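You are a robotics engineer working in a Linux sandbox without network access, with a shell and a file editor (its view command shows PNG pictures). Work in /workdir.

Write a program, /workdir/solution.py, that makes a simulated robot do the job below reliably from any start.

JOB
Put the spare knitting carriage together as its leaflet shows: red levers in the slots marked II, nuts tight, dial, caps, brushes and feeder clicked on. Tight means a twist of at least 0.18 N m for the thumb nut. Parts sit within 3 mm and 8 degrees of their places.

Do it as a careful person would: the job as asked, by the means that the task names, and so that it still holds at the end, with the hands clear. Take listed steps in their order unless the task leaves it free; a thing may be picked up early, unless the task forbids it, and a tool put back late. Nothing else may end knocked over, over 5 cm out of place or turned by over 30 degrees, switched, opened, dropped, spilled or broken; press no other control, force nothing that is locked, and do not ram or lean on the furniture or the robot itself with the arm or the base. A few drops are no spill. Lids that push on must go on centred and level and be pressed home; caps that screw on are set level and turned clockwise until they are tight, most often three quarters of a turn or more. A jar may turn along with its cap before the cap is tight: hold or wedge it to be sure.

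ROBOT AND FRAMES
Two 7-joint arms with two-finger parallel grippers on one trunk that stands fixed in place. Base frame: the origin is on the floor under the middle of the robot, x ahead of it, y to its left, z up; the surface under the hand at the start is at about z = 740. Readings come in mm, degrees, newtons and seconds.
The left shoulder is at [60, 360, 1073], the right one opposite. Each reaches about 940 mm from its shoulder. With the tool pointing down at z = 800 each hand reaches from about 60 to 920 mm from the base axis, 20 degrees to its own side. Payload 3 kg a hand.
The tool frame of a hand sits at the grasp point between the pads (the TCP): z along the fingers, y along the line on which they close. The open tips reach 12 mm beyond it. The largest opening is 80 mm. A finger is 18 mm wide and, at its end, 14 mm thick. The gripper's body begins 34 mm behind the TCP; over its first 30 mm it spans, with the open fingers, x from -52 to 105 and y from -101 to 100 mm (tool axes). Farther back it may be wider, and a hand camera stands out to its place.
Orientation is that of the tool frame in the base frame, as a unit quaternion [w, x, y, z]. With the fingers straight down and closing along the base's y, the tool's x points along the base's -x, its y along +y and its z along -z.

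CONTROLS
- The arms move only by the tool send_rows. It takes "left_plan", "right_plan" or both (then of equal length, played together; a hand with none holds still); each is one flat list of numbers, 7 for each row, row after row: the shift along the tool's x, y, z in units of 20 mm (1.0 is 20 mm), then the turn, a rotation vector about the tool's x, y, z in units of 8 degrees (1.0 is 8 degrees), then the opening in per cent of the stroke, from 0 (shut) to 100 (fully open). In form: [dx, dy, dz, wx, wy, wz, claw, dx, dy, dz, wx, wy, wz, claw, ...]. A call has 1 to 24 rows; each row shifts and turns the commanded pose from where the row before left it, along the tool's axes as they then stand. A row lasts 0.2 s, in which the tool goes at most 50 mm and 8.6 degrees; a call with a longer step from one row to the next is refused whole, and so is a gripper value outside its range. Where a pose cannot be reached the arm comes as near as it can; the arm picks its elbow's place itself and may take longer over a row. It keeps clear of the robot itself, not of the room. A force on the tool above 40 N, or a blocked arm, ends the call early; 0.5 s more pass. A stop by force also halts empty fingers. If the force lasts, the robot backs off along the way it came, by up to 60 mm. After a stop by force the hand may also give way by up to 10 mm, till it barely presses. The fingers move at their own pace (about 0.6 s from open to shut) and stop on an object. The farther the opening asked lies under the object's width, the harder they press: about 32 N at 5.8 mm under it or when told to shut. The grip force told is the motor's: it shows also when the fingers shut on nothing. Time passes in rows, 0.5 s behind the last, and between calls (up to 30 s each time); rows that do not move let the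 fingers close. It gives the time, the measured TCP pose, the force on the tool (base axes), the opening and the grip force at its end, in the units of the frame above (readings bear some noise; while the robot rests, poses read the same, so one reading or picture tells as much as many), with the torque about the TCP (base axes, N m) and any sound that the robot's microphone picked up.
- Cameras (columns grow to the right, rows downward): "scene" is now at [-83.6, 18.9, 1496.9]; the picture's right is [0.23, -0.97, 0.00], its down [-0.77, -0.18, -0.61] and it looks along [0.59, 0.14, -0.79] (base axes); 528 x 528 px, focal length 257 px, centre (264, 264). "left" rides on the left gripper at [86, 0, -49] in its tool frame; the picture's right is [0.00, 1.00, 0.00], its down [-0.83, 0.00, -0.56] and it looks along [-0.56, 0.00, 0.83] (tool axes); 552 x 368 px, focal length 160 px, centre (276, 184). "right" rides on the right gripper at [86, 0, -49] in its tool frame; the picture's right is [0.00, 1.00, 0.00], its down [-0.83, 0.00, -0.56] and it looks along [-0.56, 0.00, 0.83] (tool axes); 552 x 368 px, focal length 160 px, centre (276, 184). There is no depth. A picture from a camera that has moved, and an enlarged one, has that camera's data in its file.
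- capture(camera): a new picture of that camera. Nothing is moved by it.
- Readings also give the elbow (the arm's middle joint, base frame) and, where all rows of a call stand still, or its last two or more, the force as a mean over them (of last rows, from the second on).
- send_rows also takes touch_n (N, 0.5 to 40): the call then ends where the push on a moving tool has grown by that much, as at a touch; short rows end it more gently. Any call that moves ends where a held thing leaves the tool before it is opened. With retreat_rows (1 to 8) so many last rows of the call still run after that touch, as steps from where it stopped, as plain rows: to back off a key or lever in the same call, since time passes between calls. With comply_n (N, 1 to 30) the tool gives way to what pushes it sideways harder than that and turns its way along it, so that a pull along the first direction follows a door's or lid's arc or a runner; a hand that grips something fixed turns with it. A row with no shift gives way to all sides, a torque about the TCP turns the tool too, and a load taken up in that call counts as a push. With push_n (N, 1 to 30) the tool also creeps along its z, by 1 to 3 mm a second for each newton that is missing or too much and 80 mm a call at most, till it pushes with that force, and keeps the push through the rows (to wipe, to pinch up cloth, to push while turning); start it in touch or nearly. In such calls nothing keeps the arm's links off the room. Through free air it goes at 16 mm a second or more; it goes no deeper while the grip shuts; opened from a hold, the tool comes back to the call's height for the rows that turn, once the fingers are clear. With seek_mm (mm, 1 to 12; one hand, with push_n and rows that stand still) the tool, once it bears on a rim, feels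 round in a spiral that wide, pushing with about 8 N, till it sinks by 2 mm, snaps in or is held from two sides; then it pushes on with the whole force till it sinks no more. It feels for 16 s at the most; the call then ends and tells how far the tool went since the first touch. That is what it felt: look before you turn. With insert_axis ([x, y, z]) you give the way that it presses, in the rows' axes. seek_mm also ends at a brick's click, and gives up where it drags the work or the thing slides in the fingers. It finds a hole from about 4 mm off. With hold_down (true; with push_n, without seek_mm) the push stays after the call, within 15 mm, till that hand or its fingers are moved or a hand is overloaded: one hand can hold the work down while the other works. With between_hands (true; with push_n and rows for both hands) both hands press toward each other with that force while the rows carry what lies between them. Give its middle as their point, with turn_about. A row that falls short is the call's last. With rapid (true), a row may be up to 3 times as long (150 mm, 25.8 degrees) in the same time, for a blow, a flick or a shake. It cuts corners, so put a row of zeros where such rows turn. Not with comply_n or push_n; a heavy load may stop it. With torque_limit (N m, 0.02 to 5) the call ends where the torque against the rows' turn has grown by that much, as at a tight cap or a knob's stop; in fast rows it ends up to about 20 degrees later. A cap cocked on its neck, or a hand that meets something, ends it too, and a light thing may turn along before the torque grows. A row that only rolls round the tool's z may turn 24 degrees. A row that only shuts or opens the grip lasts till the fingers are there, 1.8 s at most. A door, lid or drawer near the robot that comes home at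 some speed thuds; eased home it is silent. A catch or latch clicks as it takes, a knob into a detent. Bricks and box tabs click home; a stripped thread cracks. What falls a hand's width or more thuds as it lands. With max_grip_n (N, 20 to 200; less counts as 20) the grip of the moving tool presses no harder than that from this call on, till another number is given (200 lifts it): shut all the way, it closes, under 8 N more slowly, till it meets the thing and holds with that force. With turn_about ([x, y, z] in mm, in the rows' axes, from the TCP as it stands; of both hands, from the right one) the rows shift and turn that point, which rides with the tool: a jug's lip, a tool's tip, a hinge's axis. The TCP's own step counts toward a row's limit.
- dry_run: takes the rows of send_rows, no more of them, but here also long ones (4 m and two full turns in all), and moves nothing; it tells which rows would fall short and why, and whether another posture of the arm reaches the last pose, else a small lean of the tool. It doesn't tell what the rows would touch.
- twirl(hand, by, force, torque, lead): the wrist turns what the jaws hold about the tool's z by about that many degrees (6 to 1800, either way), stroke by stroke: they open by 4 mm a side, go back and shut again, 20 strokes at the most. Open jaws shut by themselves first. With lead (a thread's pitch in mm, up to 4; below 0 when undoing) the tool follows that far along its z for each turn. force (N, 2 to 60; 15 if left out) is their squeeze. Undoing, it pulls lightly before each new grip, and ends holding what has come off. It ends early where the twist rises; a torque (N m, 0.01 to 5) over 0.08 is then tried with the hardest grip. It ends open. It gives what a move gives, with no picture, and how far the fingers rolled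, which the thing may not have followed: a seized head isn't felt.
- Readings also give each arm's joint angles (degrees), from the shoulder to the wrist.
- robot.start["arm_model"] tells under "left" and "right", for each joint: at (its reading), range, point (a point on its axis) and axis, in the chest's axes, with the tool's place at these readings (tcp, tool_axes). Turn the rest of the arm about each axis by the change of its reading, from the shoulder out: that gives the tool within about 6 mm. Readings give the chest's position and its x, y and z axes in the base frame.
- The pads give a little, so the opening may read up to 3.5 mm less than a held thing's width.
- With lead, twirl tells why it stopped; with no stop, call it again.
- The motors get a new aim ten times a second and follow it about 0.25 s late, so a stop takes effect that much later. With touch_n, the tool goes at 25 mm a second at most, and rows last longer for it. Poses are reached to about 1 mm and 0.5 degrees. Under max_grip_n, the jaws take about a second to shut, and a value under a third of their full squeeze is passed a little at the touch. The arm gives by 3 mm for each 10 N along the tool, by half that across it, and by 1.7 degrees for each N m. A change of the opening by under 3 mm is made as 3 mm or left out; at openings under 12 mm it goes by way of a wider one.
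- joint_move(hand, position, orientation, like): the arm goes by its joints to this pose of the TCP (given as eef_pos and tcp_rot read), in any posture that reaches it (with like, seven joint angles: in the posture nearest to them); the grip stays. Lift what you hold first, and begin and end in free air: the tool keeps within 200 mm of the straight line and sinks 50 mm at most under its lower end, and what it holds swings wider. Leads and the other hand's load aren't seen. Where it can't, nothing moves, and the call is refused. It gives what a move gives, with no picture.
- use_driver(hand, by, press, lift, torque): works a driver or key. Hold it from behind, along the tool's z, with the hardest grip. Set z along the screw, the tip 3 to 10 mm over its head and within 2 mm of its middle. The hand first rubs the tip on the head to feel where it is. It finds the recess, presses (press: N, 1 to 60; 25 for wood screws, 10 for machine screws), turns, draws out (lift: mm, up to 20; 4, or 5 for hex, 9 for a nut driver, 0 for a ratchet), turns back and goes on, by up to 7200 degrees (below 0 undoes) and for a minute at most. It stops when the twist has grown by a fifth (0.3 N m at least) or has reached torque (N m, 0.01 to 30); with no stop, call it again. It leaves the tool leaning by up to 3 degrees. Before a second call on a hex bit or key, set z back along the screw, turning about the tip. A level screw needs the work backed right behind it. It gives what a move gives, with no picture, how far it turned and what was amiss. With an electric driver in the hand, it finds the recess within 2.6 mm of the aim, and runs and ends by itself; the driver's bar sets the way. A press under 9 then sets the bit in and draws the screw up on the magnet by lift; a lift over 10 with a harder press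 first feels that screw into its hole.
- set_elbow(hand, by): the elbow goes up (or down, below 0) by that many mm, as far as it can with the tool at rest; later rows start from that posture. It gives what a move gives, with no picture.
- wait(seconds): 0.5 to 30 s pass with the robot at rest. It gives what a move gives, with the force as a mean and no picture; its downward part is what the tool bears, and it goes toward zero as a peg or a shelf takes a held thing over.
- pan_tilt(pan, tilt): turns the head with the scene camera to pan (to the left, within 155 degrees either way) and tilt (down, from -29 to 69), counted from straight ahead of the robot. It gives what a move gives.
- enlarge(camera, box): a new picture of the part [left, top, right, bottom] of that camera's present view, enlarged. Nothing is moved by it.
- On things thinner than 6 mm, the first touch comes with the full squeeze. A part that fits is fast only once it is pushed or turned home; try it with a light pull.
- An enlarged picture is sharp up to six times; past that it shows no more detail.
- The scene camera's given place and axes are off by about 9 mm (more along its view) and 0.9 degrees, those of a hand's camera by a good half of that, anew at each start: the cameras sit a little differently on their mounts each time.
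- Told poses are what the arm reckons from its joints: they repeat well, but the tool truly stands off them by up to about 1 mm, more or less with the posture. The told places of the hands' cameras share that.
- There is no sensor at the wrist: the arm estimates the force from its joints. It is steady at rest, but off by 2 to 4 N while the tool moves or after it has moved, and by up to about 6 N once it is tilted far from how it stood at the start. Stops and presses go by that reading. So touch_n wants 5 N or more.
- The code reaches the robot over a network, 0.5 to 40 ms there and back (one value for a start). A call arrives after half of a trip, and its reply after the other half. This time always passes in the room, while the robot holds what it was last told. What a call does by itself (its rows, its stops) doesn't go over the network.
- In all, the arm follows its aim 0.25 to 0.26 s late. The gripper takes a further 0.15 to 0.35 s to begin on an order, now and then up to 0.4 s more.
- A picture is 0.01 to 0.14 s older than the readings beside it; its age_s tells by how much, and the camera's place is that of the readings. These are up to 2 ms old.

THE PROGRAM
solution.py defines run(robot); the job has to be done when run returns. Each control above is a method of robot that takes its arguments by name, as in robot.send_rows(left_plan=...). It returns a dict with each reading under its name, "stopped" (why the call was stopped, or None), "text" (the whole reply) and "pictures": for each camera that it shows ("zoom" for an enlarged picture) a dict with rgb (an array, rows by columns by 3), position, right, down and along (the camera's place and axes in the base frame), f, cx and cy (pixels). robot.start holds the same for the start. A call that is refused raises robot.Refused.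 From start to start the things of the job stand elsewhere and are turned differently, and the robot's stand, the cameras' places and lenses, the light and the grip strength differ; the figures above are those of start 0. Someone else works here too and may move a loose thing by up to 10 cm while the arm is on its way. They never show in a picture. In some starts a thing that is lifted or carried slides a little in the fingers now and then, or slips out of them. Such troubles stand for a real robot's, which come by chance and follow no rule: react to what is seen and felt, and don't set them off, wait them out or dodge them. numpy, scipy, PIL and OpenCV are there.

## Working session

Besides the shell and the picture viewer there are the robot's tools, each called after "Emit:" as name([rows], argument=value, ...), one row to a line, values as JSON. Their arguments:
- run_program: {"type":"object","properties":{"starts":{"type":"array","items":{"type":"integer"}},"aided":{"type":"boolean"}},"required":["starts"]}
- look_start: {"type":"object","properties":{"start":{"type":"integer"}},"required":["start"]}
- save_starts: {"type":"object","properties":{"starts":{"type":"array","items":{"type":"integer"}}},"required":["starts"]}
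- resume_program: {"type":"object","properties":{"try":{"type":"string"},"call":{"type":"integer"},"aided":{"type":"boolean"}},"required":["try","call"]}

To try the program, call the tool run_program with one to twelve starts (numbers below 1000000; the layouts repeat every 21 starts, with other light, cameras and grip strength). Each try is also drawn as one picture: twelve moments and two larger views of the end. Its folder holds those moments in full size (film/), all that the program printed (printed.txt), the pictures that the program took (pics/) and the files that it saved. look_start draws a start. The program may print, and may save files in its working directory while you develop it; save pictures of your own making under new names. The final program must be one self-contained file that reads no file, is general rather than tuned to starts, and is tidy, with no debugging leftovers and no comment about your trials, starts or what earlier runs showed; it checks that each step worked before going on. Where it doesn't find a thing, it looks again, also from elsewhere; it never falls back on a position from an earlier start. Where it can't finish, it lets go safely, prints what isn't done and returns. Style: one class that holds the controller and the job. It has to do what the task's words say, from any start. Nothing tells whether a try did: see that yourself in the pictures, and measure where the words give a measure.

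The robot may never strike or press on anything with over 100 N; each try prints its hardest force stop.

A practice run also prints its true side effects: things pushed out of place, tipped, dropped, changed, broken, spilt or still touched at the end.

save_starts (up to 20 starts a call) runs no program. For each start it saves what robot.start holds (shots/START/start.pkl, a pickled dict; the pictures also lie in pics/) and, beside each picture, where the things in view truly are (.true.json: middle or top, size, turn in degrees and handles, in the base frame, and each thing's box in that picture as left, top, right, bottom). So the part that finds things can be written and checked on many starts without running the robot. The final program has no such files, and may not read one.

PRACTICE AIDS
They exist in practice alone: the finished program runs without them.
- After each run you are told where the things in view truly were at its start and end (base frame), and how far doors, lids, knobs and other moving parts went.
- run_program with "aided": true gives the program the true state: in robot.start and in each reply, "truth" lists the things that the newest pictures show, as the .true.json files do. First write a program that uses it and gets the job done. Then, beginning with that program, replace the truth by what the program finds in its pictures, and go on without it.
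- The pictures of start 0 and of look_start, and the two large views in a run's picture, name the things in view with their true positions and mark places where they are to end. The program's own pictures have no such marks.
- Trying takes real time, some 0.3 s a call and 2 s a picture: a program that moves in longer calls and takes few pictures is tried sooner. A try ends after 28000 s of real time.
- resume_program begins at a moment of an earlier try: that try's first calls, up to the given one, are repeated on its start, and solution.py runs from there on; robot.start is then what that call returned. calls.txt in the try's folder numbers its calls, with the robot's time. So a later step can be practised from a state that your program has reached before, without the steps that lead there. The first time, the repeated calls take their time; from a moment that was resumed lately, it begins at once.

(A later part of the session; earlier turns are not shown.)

Emit:
run_program(starts=[105,106,107,108,109,110,111,112])

```text
start 105: the program ran to its end; ended at 1726 s after 935 calls; force stops 1, the hardest at 40 N; side effects: none; picture: runs/037_start105/film.png
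truly, at the start (base frame, mm): raising cam middle [416.0, 254.0, 747.0], turned -22.0 degrees; stitch cam middle [773.0, -198.0, 747.0], turned -87.0 degrees; stitch cam middle [681.0, -240.0, 747.0], turned 146.0 degrees; loose hold lever middle [385.0, 178.0, 756.0], turned 108.0 degrees; loose slip lever middle [481.0, 133.0, 756.0], turned -137.0 degrees; loose hold lever middle [584.0, -265.0, 756.0], turned -127.0 degrees; loose slip lever middle [345.0, -201.0, 756.0], turned 67.0 degrees; carriage cover middle [640.0, 480.0, 759.0], turned 96.0 degrees; dial ring middle [484.0, -67.0, 744.0], turned -177.0 degrees; loose carriage handle middle [836.0, 477.0, 766.0], turned 4.0 degrees; counter tripper middle [653.0, -128.0, 749.0], turned -28.0 degrees; sinker plate middle [366.0, 454.0, 749.0], turned 149.0 degrees; numbered dial middle [840.0, -311.0, 748.0], turned 138.0 degrees; handle cap middle [393.0, -94.0, 748.0], turned 140.0 degrees; handle cap middle [461.0, -233.0, 748.0], turned -3.0 degrees; thumb nut middle [393.0, 86.0, 750.0], turned 41.0 degrees
truly, at the end (base frame, mm): raising cam middle [692.0, 149.0, 769.0], turned -91.0 degrees; stitch cam middle [633.0, 185.0, 769.0], turned -91.0 degrees; stitch cam middle [632.0, 113.0, 769.0], turned -90.0 degrees; loose hold lever middle [629.0, 237.0, 778.0], turned 90.0 degrees; loose slip lever middle [699.0, 61.0, 778.0], turned -90.0 degrees; loose hold lever middle [629.0, 61.0, 778.0], turned -90.0 degrees; carriage cover middle [662.0, 149.0, 781.0], turned -90.0 degrees; dial ring middle [639.0, 149.0, 790.0], turned -102.0 degrees; loose carriage handle middle [674.0, 149.0, 812.0], turned -91.0 degrees; counter tripper middle [714.0, 149.0, 795.0], turned -90.0 degrees; sinker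 plate middle [555.0, 148.0, 769.0], turned -90.0 degrees; numbered dial middle [639.0, 149.0, 803.0], turned 105.0 degrees; handle cap middle [675.0, 81.0, 802.0], turned 169.0 degrees; thumb nut middle [568.0, 192.0, 774.0], turned 59.0 degrees; brush wheel middle [545.0, 230.0, 774.0], turned 168.0 degrees; thumb nut middle [568.0, 106.0, 774.0], turned 19.0 degrees
 58  124s DROPPED the stitch cam slipped out of the fingers [689.10 29.60 838.00]
 93  200s DROPPED the stitch cam slipped out of the fingers [652.50 6.90 817.90]
237  461s TROUBLE fit a slip lever - the fingers did not close well on the slip lever
288  557s DROPPED the slip lever slipped out of the fingers [700.30 48.20 831.00]
543 1057s DROPPED the sinker plate slipped out of the fingers [462.60 297.20 807.80]
884 1633s DROPPED the brush slipped out of the fingers [692.00 -106.40 801.00]
The carriage is put together.

start 106: the program ran to its end; ended at 1458 s after 458 calls; force stops 0; side effects: none; picture: runs/037_start106/film.png
truly, at the start (base frame, mm): raising cam middle [546.0, 39.0, 747.0], turned 146.0 degrees; stitch cam middle [442.0, -243.0, 747.0], turned 166.0 degrees; stitch cam middle [455.0, -165.0, 747.0], turned 26.0 degrees; loose hold lever middle [410.0, 60.0, 756.0], turned -37.0 degrees; loose slip lever middle [539.0, -85.0, 756.0], turned -91.0 degrees; loose hold lever middle [479.0, 44.0, 756.0], turned -87.0 degrees; loose slip lever middle [879.0, -38.0, 756.0], turned 170.0 degrees; carriage cover middle [679.0, 599.0, 759.0], turned 93.0 degrees; dial ring middle [385.0, 145.0, 744.0], turned -16.0 degrees; loose carriage handle middle [864.0, 553.0, 766.0], turned -164.0 degrees; counter tripper middle [725.0, 7.0, 749.0], turned 9.0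 degrees; sinker plate middle [410.0, 385.0, 747.0], turned -102.0 degrees; numbered dial middle [296.0, -115.0, 748.0], turned -57.0 degrees; handle cap middle [634.0, -11.0, 748.0], turned 102.0 degrees; handle cap middle [538.0, -151.0, 748.0], turned -28.0 degrees; thumb nut middle [766.0, -143.0, 750.0], turned -36.0 degrees
truly, at the end (base frame, mm): raising cam middle [546.0, 39.0, 747.0], turned 146.0 degrees; stitch cam middle [633.0, 286.0, 769.0], turned -90.0 degrees; stitch cam middle [442.0, 278.0, 754.0], turned 19.0 degrees; loose hold lever middle [410.0, 60.0, 756.0], turned -37.0 degrees; loose slip lever middle [539.0, -85.0, 756.0], turned -91.0 degrees; loose hold lever middle [479.0, 44.0, 756.0], turned -87.0 degrees; loose slip lever middle [879.0, -38.0, 756.0], turned 170.0 degrees; carriage cover middle [679.0, 599.0, 759.0], turned 93.0 degrees; dial ring middle [385.0, 145.0, 744.0], turned -16.0 degrees; loose carriage handle middle [864.0, 553.0, 766.0], turned -164.0 degrees; counter tripper middle [725.0, 7.0, 749.0], turned 9.0 degrees; sinker plate middle [410.0, 385.0, 747.0], turned -102.0 degrees; numbered dial middle [296.0, -115.0, 748.0], turned -57.0 degrees; handle cap middle [634.0, -11.0, 748.0], turned 102.0 degrees; handle cap middle [538.0, -151.0, 748.0], turned -28.0 degrees; thumb nut middle [766.0, -143.0, 750.0], turned -36.0 degrees
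 62  144s DROPPED the stitch cam slipped out of the fingers [598.90 253.60 829.20]
131  283s DROPPED the stitch cam slipped out of the fingers [625.40 197.70 824.70]
436 1370s TROUBLE fit a stitch cam - the fingers did not close well on the stitch cam
458 1458s EXCEPTION Traceback (most recent call last):
  Fil "solution.py", line 2235, in assemble
    checkpoint(self)  #DEV
    ~~~~~~~~~~^^^^^^
  File "solution.py", line 2366, in checkpoint
    raise SystemExit('dev time limit')
SystemExit: dev time limit

start 107: the program ran to its end; ended at 1130 s after 433 calls; force stops 0; side effects: none; picture: runs/037_start107/film.png
truly, at the start (base frame, mm): raising cam middle [475.0, -53.0, 747.0], turned -24.0 degrees; stitch cam middle [387.0, -161.0, 747.0], turned -35.0 degrees; stitch cam middle [562.0, -157.0, 747.0], turned 97.0 degrees; loose hold lever middle [813.0, -10.0, 756.0], turned 86.0 degrees; loose slip lever middle [564.0, -239.0, 756.0], turned -133.0 degrees; loose hold lever middle [886.0, -181.0, 756.0], turned 9.0 degrees; loose slip lever middle [847.0, -404.0, 756.0], turned 142.0 degrees; carriage cover middle [679.0, 444.0, 759.0], turned -86.0 degrees; dial ring middle [637.0, -220.0, 744.0], turned 85.0 degrees; loose carriage handle middle [930.0, 427.0, 766.0], turned 136.0 degrees; counter tripper middle [620.0, -301.0, 749.0], turned 27.0 degrees; sinker plate middle [425.0, 323.0, 753.0], turned 27.0 degrees; numbered dial middle [719.0, -421.0, 748.0], turned -25.0 degrees; handle cap middle [816.0, 175.0, 748.0], turned 96.0 degrees; handle cap middle [399.0, -261.0, 748.0], turned -139.0 degrees; thumb nut middle [511.0, 137.0, 750.0], turned -38.0 degrees
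truly, at the end (base frame, mm): raising cam middle [742.0, 100.0, 769.0], turned -90.0 degrees; stitch cam middle [683.0, 136.0, 769.0], turned 91.0 degrees; stitch cam middle [683.0, 64.0, 769.0], turned -90.0 degrees; loose hold lever middle [707.0, -140.0, 745.0], turned 114.0 degrees; loose slip lever middle [564.0, -239.0, 756.0], turned -133.0 degrees; loose hold lever middle [636.0, 2.0, 765.0], turned 151.0 degrees; loose slip lever middle [847.0, -404.0, 756.0], turned 142.0 degrees; carriage cover middle [679.0, 444.0, 759.0], turned -86.0 degrees; dial ring middle [637.0, -220.0, 744.0], turned 85.0 degrees; loose carriage handle middle [930.0, 427.0, 766.0], turned 136.0 degrees; counter tripper middle [620.0, -301.0, 749.0], turned 27.0 degrees; sinker plate middle [425.0, 323.0, 753.0], turned 27.0 degrees; numbered dial middle [719.0, -421.0, 748.0], turned -25.0 degrees; handle cap middle [771.0, 276.0, 749.0], turned -76.0 degrees; handle cap middle [399.0, -261.0, 748.0], turned -139.0 degrees; thumb nut middle [511.0, 137.0, 750.0], turned -38.0 degrees
 60  130s DROPPED the cap slipped out of the fingers [707.60 251.90 811.00]
 89  191s DROPPED the stitch cam slipped out of the fingers [642.70 93.30 827.20]
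118  280s TROUBLE clear away the stitch cam - the fingers did not close well on the stitch cam
145  370s DROPPED the stitch cam slipped out of the fingers [558.00 85.70 800.40]
175  432s DROPPED the stitch cam slipped out of the fingers [662.50 117.10 826.50]
337  886s DROPPED the hold lever slipped out of the fingers [684.50 -65.90 800.00]
414 1067s DROPPED the hold lever slipped out of the fingers [651.10 98.70 831.90]
433 1130s EXCEPTION Traceback (most recent call last):
  Fil "solution.py", line 2235, in assemble
    checkpoint(self)  #DEV
    ~~~~~~~~~~^^^^^^
  File "solution.py", line 2366, in checkpoint
    raise SystemExit('dev time limit')
SystemExit: dev time limit

start 108: the program ran to its end; ended at 885 s after 296 calls; force stops 0; side effects: none; picture: runs/037_start108/film.png
truly, at the start (base frame, mm): raising cam middle [493.0, -220.0, 747.0], turned -73.0 degrees; stitch cam middle [750.0, -140.0, 747.0], turned 158.0 degrees; stitch cam middle [394.0, -111.0, 747.0], turned 170.0 degrees; loose hold lever middle [609.0, -100.0, 756.0], turned -120.0 degrees; loose slip lever middle [405.0, 61.0, 756.0], turned 99.0 degrees; loose hold lever middle [821.0, -165.0, 756.0], turned -58.0 degrees; loose slip lever middle [403.0, -239.0, 756.0], turned -91.0 degrees; carriage cover middle [675.0, 540.0, 759.0], turned 85.0 degrees; dial ring middle [536.0, -73.0, 744.0], turned 113.0 degrees; loose carriage handle middle [854.0, 479.0, 766.0], turned -8.0 degrees; counter tripper middle [718.0, -227.0, 749.0], turned 99.0 degrees; sinker plate middle [404.0, 445.0, 757.0], turned -58.0 degrees; numbered dial middle [906.0, -192.0, 748.0], turned 80.0 degrees; handle cap middle [708.0, -285.0, 748.0], turned -71.0 degrees;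 handle cap middle [550.0, -283.0, 748.0], turned 107.0 degrees; thumb nut middle [485.0, 23.0, 750.0], turned -23.0 degrees
truly, at the end (base frame, mm): raising cam middle [333.0, -67.0, 753.0], turned -82.0 degrees; stitch cam middle [632.0, 113.0, 769.0], turned -90.0 degrees; stitch cam middle [633.0, 186.0, 769.0], turned -90.0 degrees; loose hold lever middle [609.0, -100.0, 756.0], turned -120.0 degrees; loose slip lever middle [405.0, 61.0, 756.0], turned 99.0 degrees; loose hold lever middle [821.0, -165.0, 756.0], turned -58.0 degrees; loose slip lever middle [403.0, -239.0, 756.0], turned -91.0 degrees; carriage cover middle [675.0, 540.0, 759.0], turned 85.0 degrees; dial ring middle [536.0, -73.0, 744.0], turned 113.0 degrees; loose carriage handle middle [854.0, 479.0, 766.0], turned -8.0 degrees; counter tripper middle [718.0, -227.0, 749.0], turned 99.0 degrees; sinker plate middle [404.0, 445.0, 757.0], turned -58.0 degrees; numbered dial middle [906.0, -192.0, 748.0], turned 80.0 degrees; handle cap middle [708.0, -285.0, 748.0], turned -71.0 degrees; handle cap middle [550.0, -283.0, 748.0], turned 107.0 degrees; thumb nut middle [485.0, 23.0, 750.0], turned -23.0 degrees
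127  273s DROPPED the raising cam slipped out of the fingers [585.80 -48.00 803.40]
296  885s EXCEPTION Traceback (most recent call last):
  Fil "solution.py", line 2235, in assemble
    checkpoint(self)  #DEV
    ~~~~~~~~~~^^^^^^
  File "solution.py", line 2366, in checkpoint
    raise SystemExit('dev time limit')
SystemExit: dev time limit

start 109: the program ran to its end; ended at 1894 s after 891 calls; force stops 0; side effects: none; picture: runs/037_start109/film.png
truly, at the start (base frame, mm): raising cam middle [419.0, 127.0, 747.0], turned -114.0 degrees; stitch cam middle [748.0, -204.0, 747.0], turned 124.0 degrees; stitch cam middle [497.0, -133.0, 747.0], turned 25.0 degrees; loose hold lever middle [758.0, 119.0, 756.0], turned 117.0 degrees; loose slip lever middle [687.0, -182.0, 756.0], turned -99.0 degrees; loose hold lever middle [856.0, -244.0, 756.0], turned 35.0 degrees; loose slip lever middle [811.0, -313.0, 756.0], turned -110.0 degrees; carriage cover middle [687.0, 481.0, 759.0], turned -107.0 degrees; dial ring middle [483.0, -20.0, 744.0], turned -144.0 degrees; loose carriage handle middle [877.0, 497.0, 766.0], turned -107.0 degrees; counter tripper middle [608.0, -63.0, 749.0], turned -165.0 degrees; sinker plate middle [368.0, 350.0, 749.0], turned 90.0 degrees; numbered dial middle [887.0, -117.0, 748.0], turned -11.0 degrees; handle cap middle [583.0, -12.0, 748.0], turned 37.0 degrees; handle cap middle [486.0, 62.0, 748.0], turned -45.0 degrees; thumb nut middle [755.0, 195.0, 750.0], turned 139.0 degrees
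truly, at the end (base frame, mm): stitch cam middle [632.0, 186.0, 769.0], turned -90.0 degrees; stitch cam middle [632.0, 114.0, 769.0], turned -90.0 degrees; loose hold lever middle [630.0, 62.0, 778.0], turned -90.0 degrees; loose slip lever middle [698.0, 238.0, 778.0], turned 90.0 degrees; loose hold lever middle [629.0, 238.0, 778.0], turned 90.0 degrees; loose slip lever middle [699.0, 62.0, 778.0], turned -89.0 degrees; carriage cover middle [662.0, 151.0, 781.0], turned -90.0 degrees; dial ring middle [638.0, 150.0, 790.0], turned -71.0 degrees; loose carriage handle middle [674.0, 151.0, 812.0], turned -90.0 degrees; counter tripper middle [715.0, 151.0, 795.0], turned -90.0 degrees; sinker plate middle [368.0, 350.0, 749.0], turned 90.0 degrees; numbered dial middle [639.0, 150.0, 803.0], turned -56.0 degrees; handle cap middle [583.0, -12.0, 748.0], turned 37.0 degrees; handle cap middle [675.0, 218.0, 802.0], turned -36.0 degrees; thumb nut middle [696.0, 345.0, 750.0], turned -138.0 degrees; brush wheel middle [635.0, -271.0, 749.0], turned -88.0 degrees
 75  159s DROPPED the stitch cam slipped out of the fingers [530.20 122.90 811.50]
178  353s DROPPED the raising cam slipped out of the fingers [617.40 143.10 854.50]
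313  654s DROPPED the hold lever slipped out of the fingers [664.30 -22.30 800.90]
368  756s DROPPED the slip lever slipped out of the fingers [753.80 -223.20 798.90]
396  826s DROPPED the nut slipped out of the fingers [595.60 -179.30 789.30]
432  910s DROPPED the slip lever slipped out of the fingers [697.50 177.50 848.90]
596 1292s DROPPED the cover slipped out of the fingers [696.40 446.40 831.10]
645 1384s DROPPED the tripper slipped out of the fingers [646.00 26.70 828.30]
755 1652s DROPPED the dial slipped out of the fingers [693.90 -82.90 801.30]
840 1807s DROPPED the cap slipped out of the fingers [665.50 214.50 859.30]
891 1894s EXCEPTION Traceback (most recent call last):
  Fil "solution.py", line 2235, in assemble
    checkpoint(self)  #DEV
    ~~~~~~~~~~^^^^^^
  File "solution.py", line 2366, in checkpoint
    raise SystemExit('dev time limit')
SystemExit: dev time limit

start 110: the program ran to its end; ended at 1728 s after 767 calls; force stops 0; side effects: none; picture: runs/037_start110/film.png
truly, at the start (base frame, mm): raising cam middle [575.0, -184.0, 747.0], turned 102.0 degrees; stitch cam middle [665.0, -207.0, 747.0], turned 13.0 degrees; stitch cam middle [725.0, -29.0, 747.0], turned -179.0 degrees; loose hold lever middle [483.0, -27.0, 756.0], turned -143.0 degrees; loose slip lever middle [627.0, -309.0, 756.0], turned 76.0 degrees; loose hold lever middle [842.0, -152.0, 756.0], turned -162.0 degrees; loose slip lever middle [626.0, -124.0, 756.0], turned 104.0 degrees; carriage cover middle [564.0, 545.0, 759.0], turned -105.0 degrees; dial ring middle [332.0, 45.0, 744.0], turned -71.0 degrees; loose carriage handle middle [748.0, 481.0, 766.0], turned -104.0 degrees; counter tripper middle [475.0, 123.0, 749.0],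 turned -122.0 degrees; sinker plate middle [345.0, 272.0, 747.0], turned 40.0 degrees; numbered dial middle [490.0, -99.0, 748.0], turned -157.0 degrees; handle cap middle [694.0, -90.0, 748.0], turned -174.0 degrees; handle cap middle [581.0, -275.0, 748.0], turned -136.0 degrees; thumb nut middle [754.0, 73.0, 750.0], turned 61.0 degrees
truly, at the end (base frame, mm): raising cam middle [692.0, 149.0, 769.0], turned -91.0 degrees; stitch cam middle [632.0, 185.0, 769.0], turned -90.0 degrees; stitch cam middle [632.0, 114.0, 769.0], turned -90.0 degrees; loose hold lever middle [629.0, 62.0, 778.0], turned -90.0 degrees; loose slip lever middle [698.0, 62.0, 778.0], turned -90.0 degrees; loose hold lever middle [630.0, 238.0, 778.0], turned 89.0 degrees; loose slip lever middle [699.0, 238.0, 778.0], turned 89.0 degrees; carriage cover middle [663.0, 150.0, 781.0], turned -90.0 degrees; dial ring middle [638.0, 150.0, 790.0], turned 3.0 degrees; loose carriage handle middle [748.0, 481.0, 766.0], turned -104.0 degrees; counter tripper middle [716.0, 150.0, 795.0], turned -90.0 degrees; sinker plate middle [345.0, 272.0, 747.0], turned 40.0 degrees; numbered dial middle [610.0, 103.0, 794.0], turned -98.0 degrees; handle cap middle [694.0, -90.0, 748.0], turned -174.0 degrees; handle cap middle [581.0, -275.0, 748.0], turned -136.0 degrees; thumb nut middle [669.0, -59.0, 752.0], turned 51.0 degrees
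 60  130s DROPPED the nut slipped out of the fingers [663.50 -0.40 802.00]
136  306s DROPPED the stitch cam slipped out of the fingers [613.80 71.60 822.10]
218  471s DROPPED the hold lever slipped out of the fingers [546.80 99.30 832.90]
254  564s DROPPED the hold lever slipped out of the fingers [688.40 -160.10 795.90]
408  883s DROPPED the slip lever slipped out of the fingers [661.00 71.50 867.30]
492 1062s DROPPED the slip lever slipped out of the fingers [678.40 -60.10 821.90]
569 1231s DROPPED the cover slipped out of the fingers [630.90 317.20 878.50]
652 1460s DROPPED the tripper slipped out of the fingers [707.80 149.50 837.10]
746 1681s DROPPED the dial slipped out of the fingers [629.00 134.00 848.40]
767 1728s EXCEPTION Traceback (most recent call last):
  Fil "solution.py", line 2235, in assemble
    checkpoint(self)  #DEV
    ~~~~~~~~~~^^^^^^
  File "solution.py", line 2366, in checkpoint
    raise SystemExit('dev time limit')
SystemExit: dev time limit

start 111: the program ran to its end; ended at 2015 s after 1035 calls; force stops 0; side effects: none; picture: runs/037_start111/film.png
truly, at the start (base frame, mm): raising cam middle [423.0, 174.0, 747.0], turned -57.0 degrees; stitch cam middle [487.0, 36.0, 747.0], turned -65.0 degrees; stitch cam middle [472.0, -42.0, 747.0], turned 141.0 degrees; loose hold lever middle [619.0, -133.0, 756.0], turned -160.0 degrees; loose slip lever middle [545.0, -36.0, 756.0], turned 69.0 degrees; loose hold lever middle [442.0, 107.0, 756.0], turned -164.0 degrees; loose slip lever middle [563.0, 80.0, 756.0], turned -165.0 degrees; carriage cover middle [682.0, 557.0, 759.0], turned -72.0 degrees; dial ring middle [650.0, 27.0, 744.0], turned -75.0 degrees; loose carriage handle middle [841.0, 644.0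, 766.0], turned -65.0 degrees; counter tripper middle [690.0, -179.0, 749.0], turned 76.0 degrees; sinker plate middle [423.0, 369.0, 747.0], turned 75.0 degrees; numbered dial middle [322.0, 31.0, 748.0], turned 59.0 degrees; handle cap middle [744.0, 0.0, 748.0], turned 106.0 degrees; handle cap middle [567.0, -158.0, 748.0], turned -20.0 degrees; thumb nut middle [624.0, -182.0, 750.0], turned -161.0 degrees
truly, at the end (base frame, mm): raising cam middle [694.0, 249.0, 769.0], turned -90.0 degrees; stitch cam middle [634.0, 285.0, 769.0], turned -90.0 degrees; stitch cam middle [634.0, 213.0, 769.0], turned -90.0 degrees; loose hold lever middle [630.0, 161.0, 778.0], turned -90.0 degrees; loose slip lever middle [699.0, 337.0, 778.0], turned 90.0 degrees; loose hold lever middle [630.0, 337.0, 778.0], turned 90.0 degrees; loose slip lever middle [700.0, 161.0, 778.0], turned -90.0 degrees; carriage cover middle [663.0, 249.0, 781.0], turned -90.0 degrees; dial ring middle [639.0, 249.0, 790.0], turned -13.0 degrees; loose carriage handle middle [675.0, 249.0, 812.0], turned -90.0 degrees; counter tripper middle [716.0, 249.0, 795.0], turned -89.0 degrees; sinker plate middle [556.0, 249.0, 769.0], turned -90.0 degrees; numbered dial middle [639.0, 249.0, 803.0], turned 146.0 degrees; handle cap middle [676.0, 317.0, 802.0], turned 148.0 degrees; handle cap middle [675.0, 181.0, 802.0], turned -42.0 degrees; thumb nut middle [568.0, 207.0, 774.0], turned -135.0 degrees
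 80  164s DROPPED the stitch cam slipped out of the fingers [596.60 156.00 825.30]
339  578s DROPPED the cap slipped out of the fingers [460.40 171.50 830.50]
521  931s DROPPED the nut slipped out of the fingers [565.30 195.20 833.20]
601 1121s DROPPED the sinker plate slipped out of the fingers [517.40 242.10 830.10]
629 1198s TROUBLE fit a sinker plate - the fingers did not close well on the sinker plate
955 1810s DROPPED the brush slipped out of the fingers [488.60 211.80 801.90]
1035 2015s EXCEPTION Traceback (most recent call last):
  Fi "solution.py", line 2235, in assemble
    checkpoint(self)  #DEV
    ~~~~~~~~~~^^^^^^
  File "solution.py", line 2366, in checkpoint
    raise SystemExit('dev time limit')
SystemExit: dev time limit

start 112: the program ran to its end; ended at 1634 s after 607 calls; force stops 0; side effects: none; picture: runs/037_start112/film.png
truly, at the start (base frame, mm): raising cam middle [482.0, 220.0, 747.0], turned 146.0 degrees; stitch cam middle [402.0, -131.0, 747.0], turned -81.0 degrees; stitch cam middle [881.0, -91.0, 747.0], turned -125.0 degrees; loose hold lever middle [378.0, 56.0, 756.0], turned 25.0 degrees; loose slip lever middle [891.0, -191.0, 756.0], turned -131.0 degrees; loose hold lever middle [499.0, 5.0, 756.0], turned 25.0 degrees; loose slip lever middle [733.0, -65.0, 756.0], turned 74.0 degrees; carriage cover middle [615.0, 491.0, 759.0], turned -95.0 degrees; dial ring middle [603.0, -243.0, 744.0], turned -27.0 degrees; loose carriage handle middle [863.0, 521.0, 766.0], turned 82.0 degrees; counter tripper middle [741.0, -271.0, 749.0], turned 177.0 degrees; sinker plate middle [394.0, 459.0, 758.0], turned 76.0 degrees; numbered dial middle [699.0, -350.0, 748.0], turned -39.0 degrees; handle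 cap middle [384.0, -226.0, 748.0], turned 129.0 degrees; handle cap middle [448.0, 113.0, 748.0], turned 124.0 degrees; thumb nut middle [400.0, -41.0, 750.0], turned -18.0 degrees
truly, at the end (base frame, mm): raising cam middle [693.0, 150.0, 769.0], turned -90.0 degrees; stitch cam middle [633.0, 186.0, 769.0], turned -90.0 degrees; stitch cam middle [633.0, 114.0, 769.0], turned -90.0 degrees; loose hold lever middle [630.0, 238.0, 778.0], turned 91.0 degrees; loose slip lever middle [891.0, -191.0, 756.0], turned -131.0 degrees; loose hold lever middle [631.0, 62.0, 778.0], turned -89.0 degrees; loose slip lever middle [746.0, 130.0, 747.0], turned -60.0 degrees; carriage cover middle [615.0, 491.0, 759.0], turned -95.0 degrees; dial ring middle [603.0, -243.0, 744.0], turned -27.0 degrees; loose carriage handle middle [863.0, 521.0, 766.0], turned 82.0 degrees; counter tripper middle [741.0, -271.0, 749.0], turned 177.0 degrees; sinker plate middle [394.0, 459.0, 758.0], turned 76.0 degrees; numbered dial middle [699.0, -350.0, 748.0], turned -39.0 degrees; handle cap middle [384.0, -226.0, 748.0], turned 129.0 degrees; handle cap middle [434.0, 111.0, 748.0], turned 116.0 degrees; thumb nut middle [400.0, -41.0, 750.0], turned -18.0 degrees
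 61  135s DROPPED the stitch cam slipped out of the fingers [376.30 7.80 811.50]
116  247s DROPPED the stitch cam slipped out of the fingers [609.20 -84.60 797.40]
185  366s DROPPED the hold lever slipped out of the fingers [571.70 131.40 832.80]
215  446s DROPPED the hold lever slipped out of the fingers [583.80 215.80 842.20]
394  872s DROPPED the slip lever slipped out of the fingers [706.60 186.60 844.90]
607 1634s EXCEPTION Traceback (most recent call last):
  Fil "solution.py", line 2235, in assemble
    checkpoint(self)  #DEV
    ~~~~~~~~~~^^^^^^
  File "solution.py", line 2366, in checkpoint
    raise SystemExit('dev time limit')
SystemExit: dev time limit
```

```bash
cd /workdir && for s in 106 108; do echo == $s; grep -E "MOVE|INJECT|TROUBLE|LOCATED|PUSH|LOST|bad grasp|MAKE ROOM|put down|closed" runs/037_start$s/notes.txt | sed -e 's/\.[0-9][0-9]//g' | cut -c1-170 | sed -n '8,48p'; done
```

```text
== 106
 95  226s MOVE 0 stitch cam fit left cost 1 [0 0 0] from [470 245 740] to [633 285 762] tilts 0 0
105  245s closed 27 of 28 at [0 0 0] F [-0 1 1] 42
116  258s MOVE 1 stitch cam fit left cost 3 [0 0 0] from [454 -165 740] to [632 213 762] tilts 0 0
124  273s closed 27 of 28 at [-0 0 0] F [0 0 -0] 42
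129  280s INJECT stitch cam at [-27 -83 61] pitch 9
147  319s LOCATED stitch cam 0 tilt 90 yaw 76 [559 159 768]
147  319s MOVE 1 stitch cam fetch left cost 71 [0 0 90 90 46 14] from [561 167 768] to [471 202 754] tilts 90 90
154  361s closed 14 of 15 at [0 0 -0] F [0 -0 0] 41
157  365s put down [0 -0 18] [-1 0 1] 13 touch 
162  372s put down [0 0 16] [-0 0 1] 13 touch 
181  414s LOCATED stitch cam 0 tilt 89 yaw 111 [468 195 754]
181  414s PUSH stitch cam left located True cost 54 [475 176 774] [-9 24 0] up [0 -0 0]
202  499s LOCATED stitch cam 0 tilt 89 yaw 111 [460 216 754]
202  499s PUSH stitch cam right located True cost 54 [468 197 774] [-9 24 0] up [0 -0 0]
227  588s LOCATED stitch cam 0 tilt 89 yaw 111 [452 236 754]
227  588s PUSH stitch cam left located True cost 58 [459 217 774] [-9 24 0] up [0 -0 0]
250  670s LOCATED stitch cam 0 tilt 89 yaw 110 [444 258 754]
250  670s PUSH stitch cam right located True cost 58 [451 239 774] [-9 24 0] up [0 -0 0]
275  768s LOCATED stitch cam 0 tilt 89 yaw 110 [436 278 754]
275  768s PUSH stitch cam left located True cost 58 [443 259 774] [-9 24 0] up [0 -0 0]
296  843s LOCATED stitch cam 0 tilt 89 yaw 110 [428 300 754]
296  843s PUSH stitch cam right located True cost 62 [421 319 774] [8 -24 0] up [0 -0 0]
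324  942s LOCATED stitch cam 0 tilt 89 yaw 109 [436 277 754]
324  942s PUSH stitch cam left located True cost 61 [445 252 774] [-8 24 0] up [0 -0 0]
345 1022s LOCATED stitch cam 0 tilt 89 yaw 109 [430 297 754]
345 1022s PUSH stitch cam left located True cost 64 [421 322 774] [8 -24 0] up [0 -0 0]
366 1104s LOCATED stitch cam 0 tilt 89 yaw 108 [437 277 754]
366 1104s PUSH stitch cam right located True cost 61 [445 252 774] [-8 24 0] up [0 -0 0]
394 1201s LOCATED stitch cam 0 tilt 89 yaw 108 [431 296 754]
394 1201s PUSH stitch cam right located True cost 65 [423 321 774] [8 -24 0] up [0 -0 0]
423 1307s LOCATED stitch cam 0 tilt 89 yaw 108 [439 276 754]
423 1307s MOVE 1 stitch cam fetch right cost 61 [0 48 -42 0 13 14] from [436 283 754] to [440 223 749] tilts 89 42
433 1364s closed 22 of 37 at [1 4 16] F [-4 0 27] 41
433 1364s bad grasp None [1 4 16]
436 1370s TROUBLE fit a stitch cam - the fingers did not close well on the stitch cam
456 1416s LOCATED stitch cam 0 tilt 89 yaw 108 [442 276 754]
== 108
121  266s closed 25 of 26 at [0 0 0] F [-0 -0 1] 35
125  270s INJECT raising cam at [-70 -231 42] pitch 3
147  318s LOCATED raising cam 0 tilt 90 yaw -172 [591 -68 753]
147  318s PUSH raising cam left located True cost 57 [617 -65 772] [-25 -3 -0] up [0 0 -0]
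173  416s LOCATED raising cam 0 tilt 89 yaw -172 [570 -72 753]
173  416s MOVE 2 raising cam fetch left cost 101 [0 0 -90 90 28 14] from [563 -73 752] to [412 -55 752] tilts 89 90
182  462s closed 14 of 15 at [-0 -0 0] F [0 0 1] 34
185  469s put down [-0 -0 -0] [-0 -1 3] 14  
203  509s LOCATED raising cam 0 tilt 89 yaw -172 [418 -57 753]
203  509s PUSH raising cam left located True cost 56 [444 -53 772] [-25 -3 -0] up [0 0 0]
228  601s LOCATED raising cam 0 tilt 89 yaw -172 [396 -59 753]
228  601s PUSH raising cam right located True cost 57 [422 -56 772] [-25 -3 -0] up [0 0 0]
249  684s LOCATED raising cam 0 tilt 89 yaw -172 [374 -62 753]
249  684s PUSH raising cam left located True cost 58 [400 -58 772] [-25 -3 -0] up [0 0 0]
274  775s LOCATED raising cam 0 tilt 90 yaw -172 [352 -65 753]
274  775s PUSH raising cam right located True cost 58 [379 -61 772] [-25 -3 -0] up [0 0 -0]
294  855s LOCATED raising cam 0 tilt 89 yaw -172 [332 -67 753]
```

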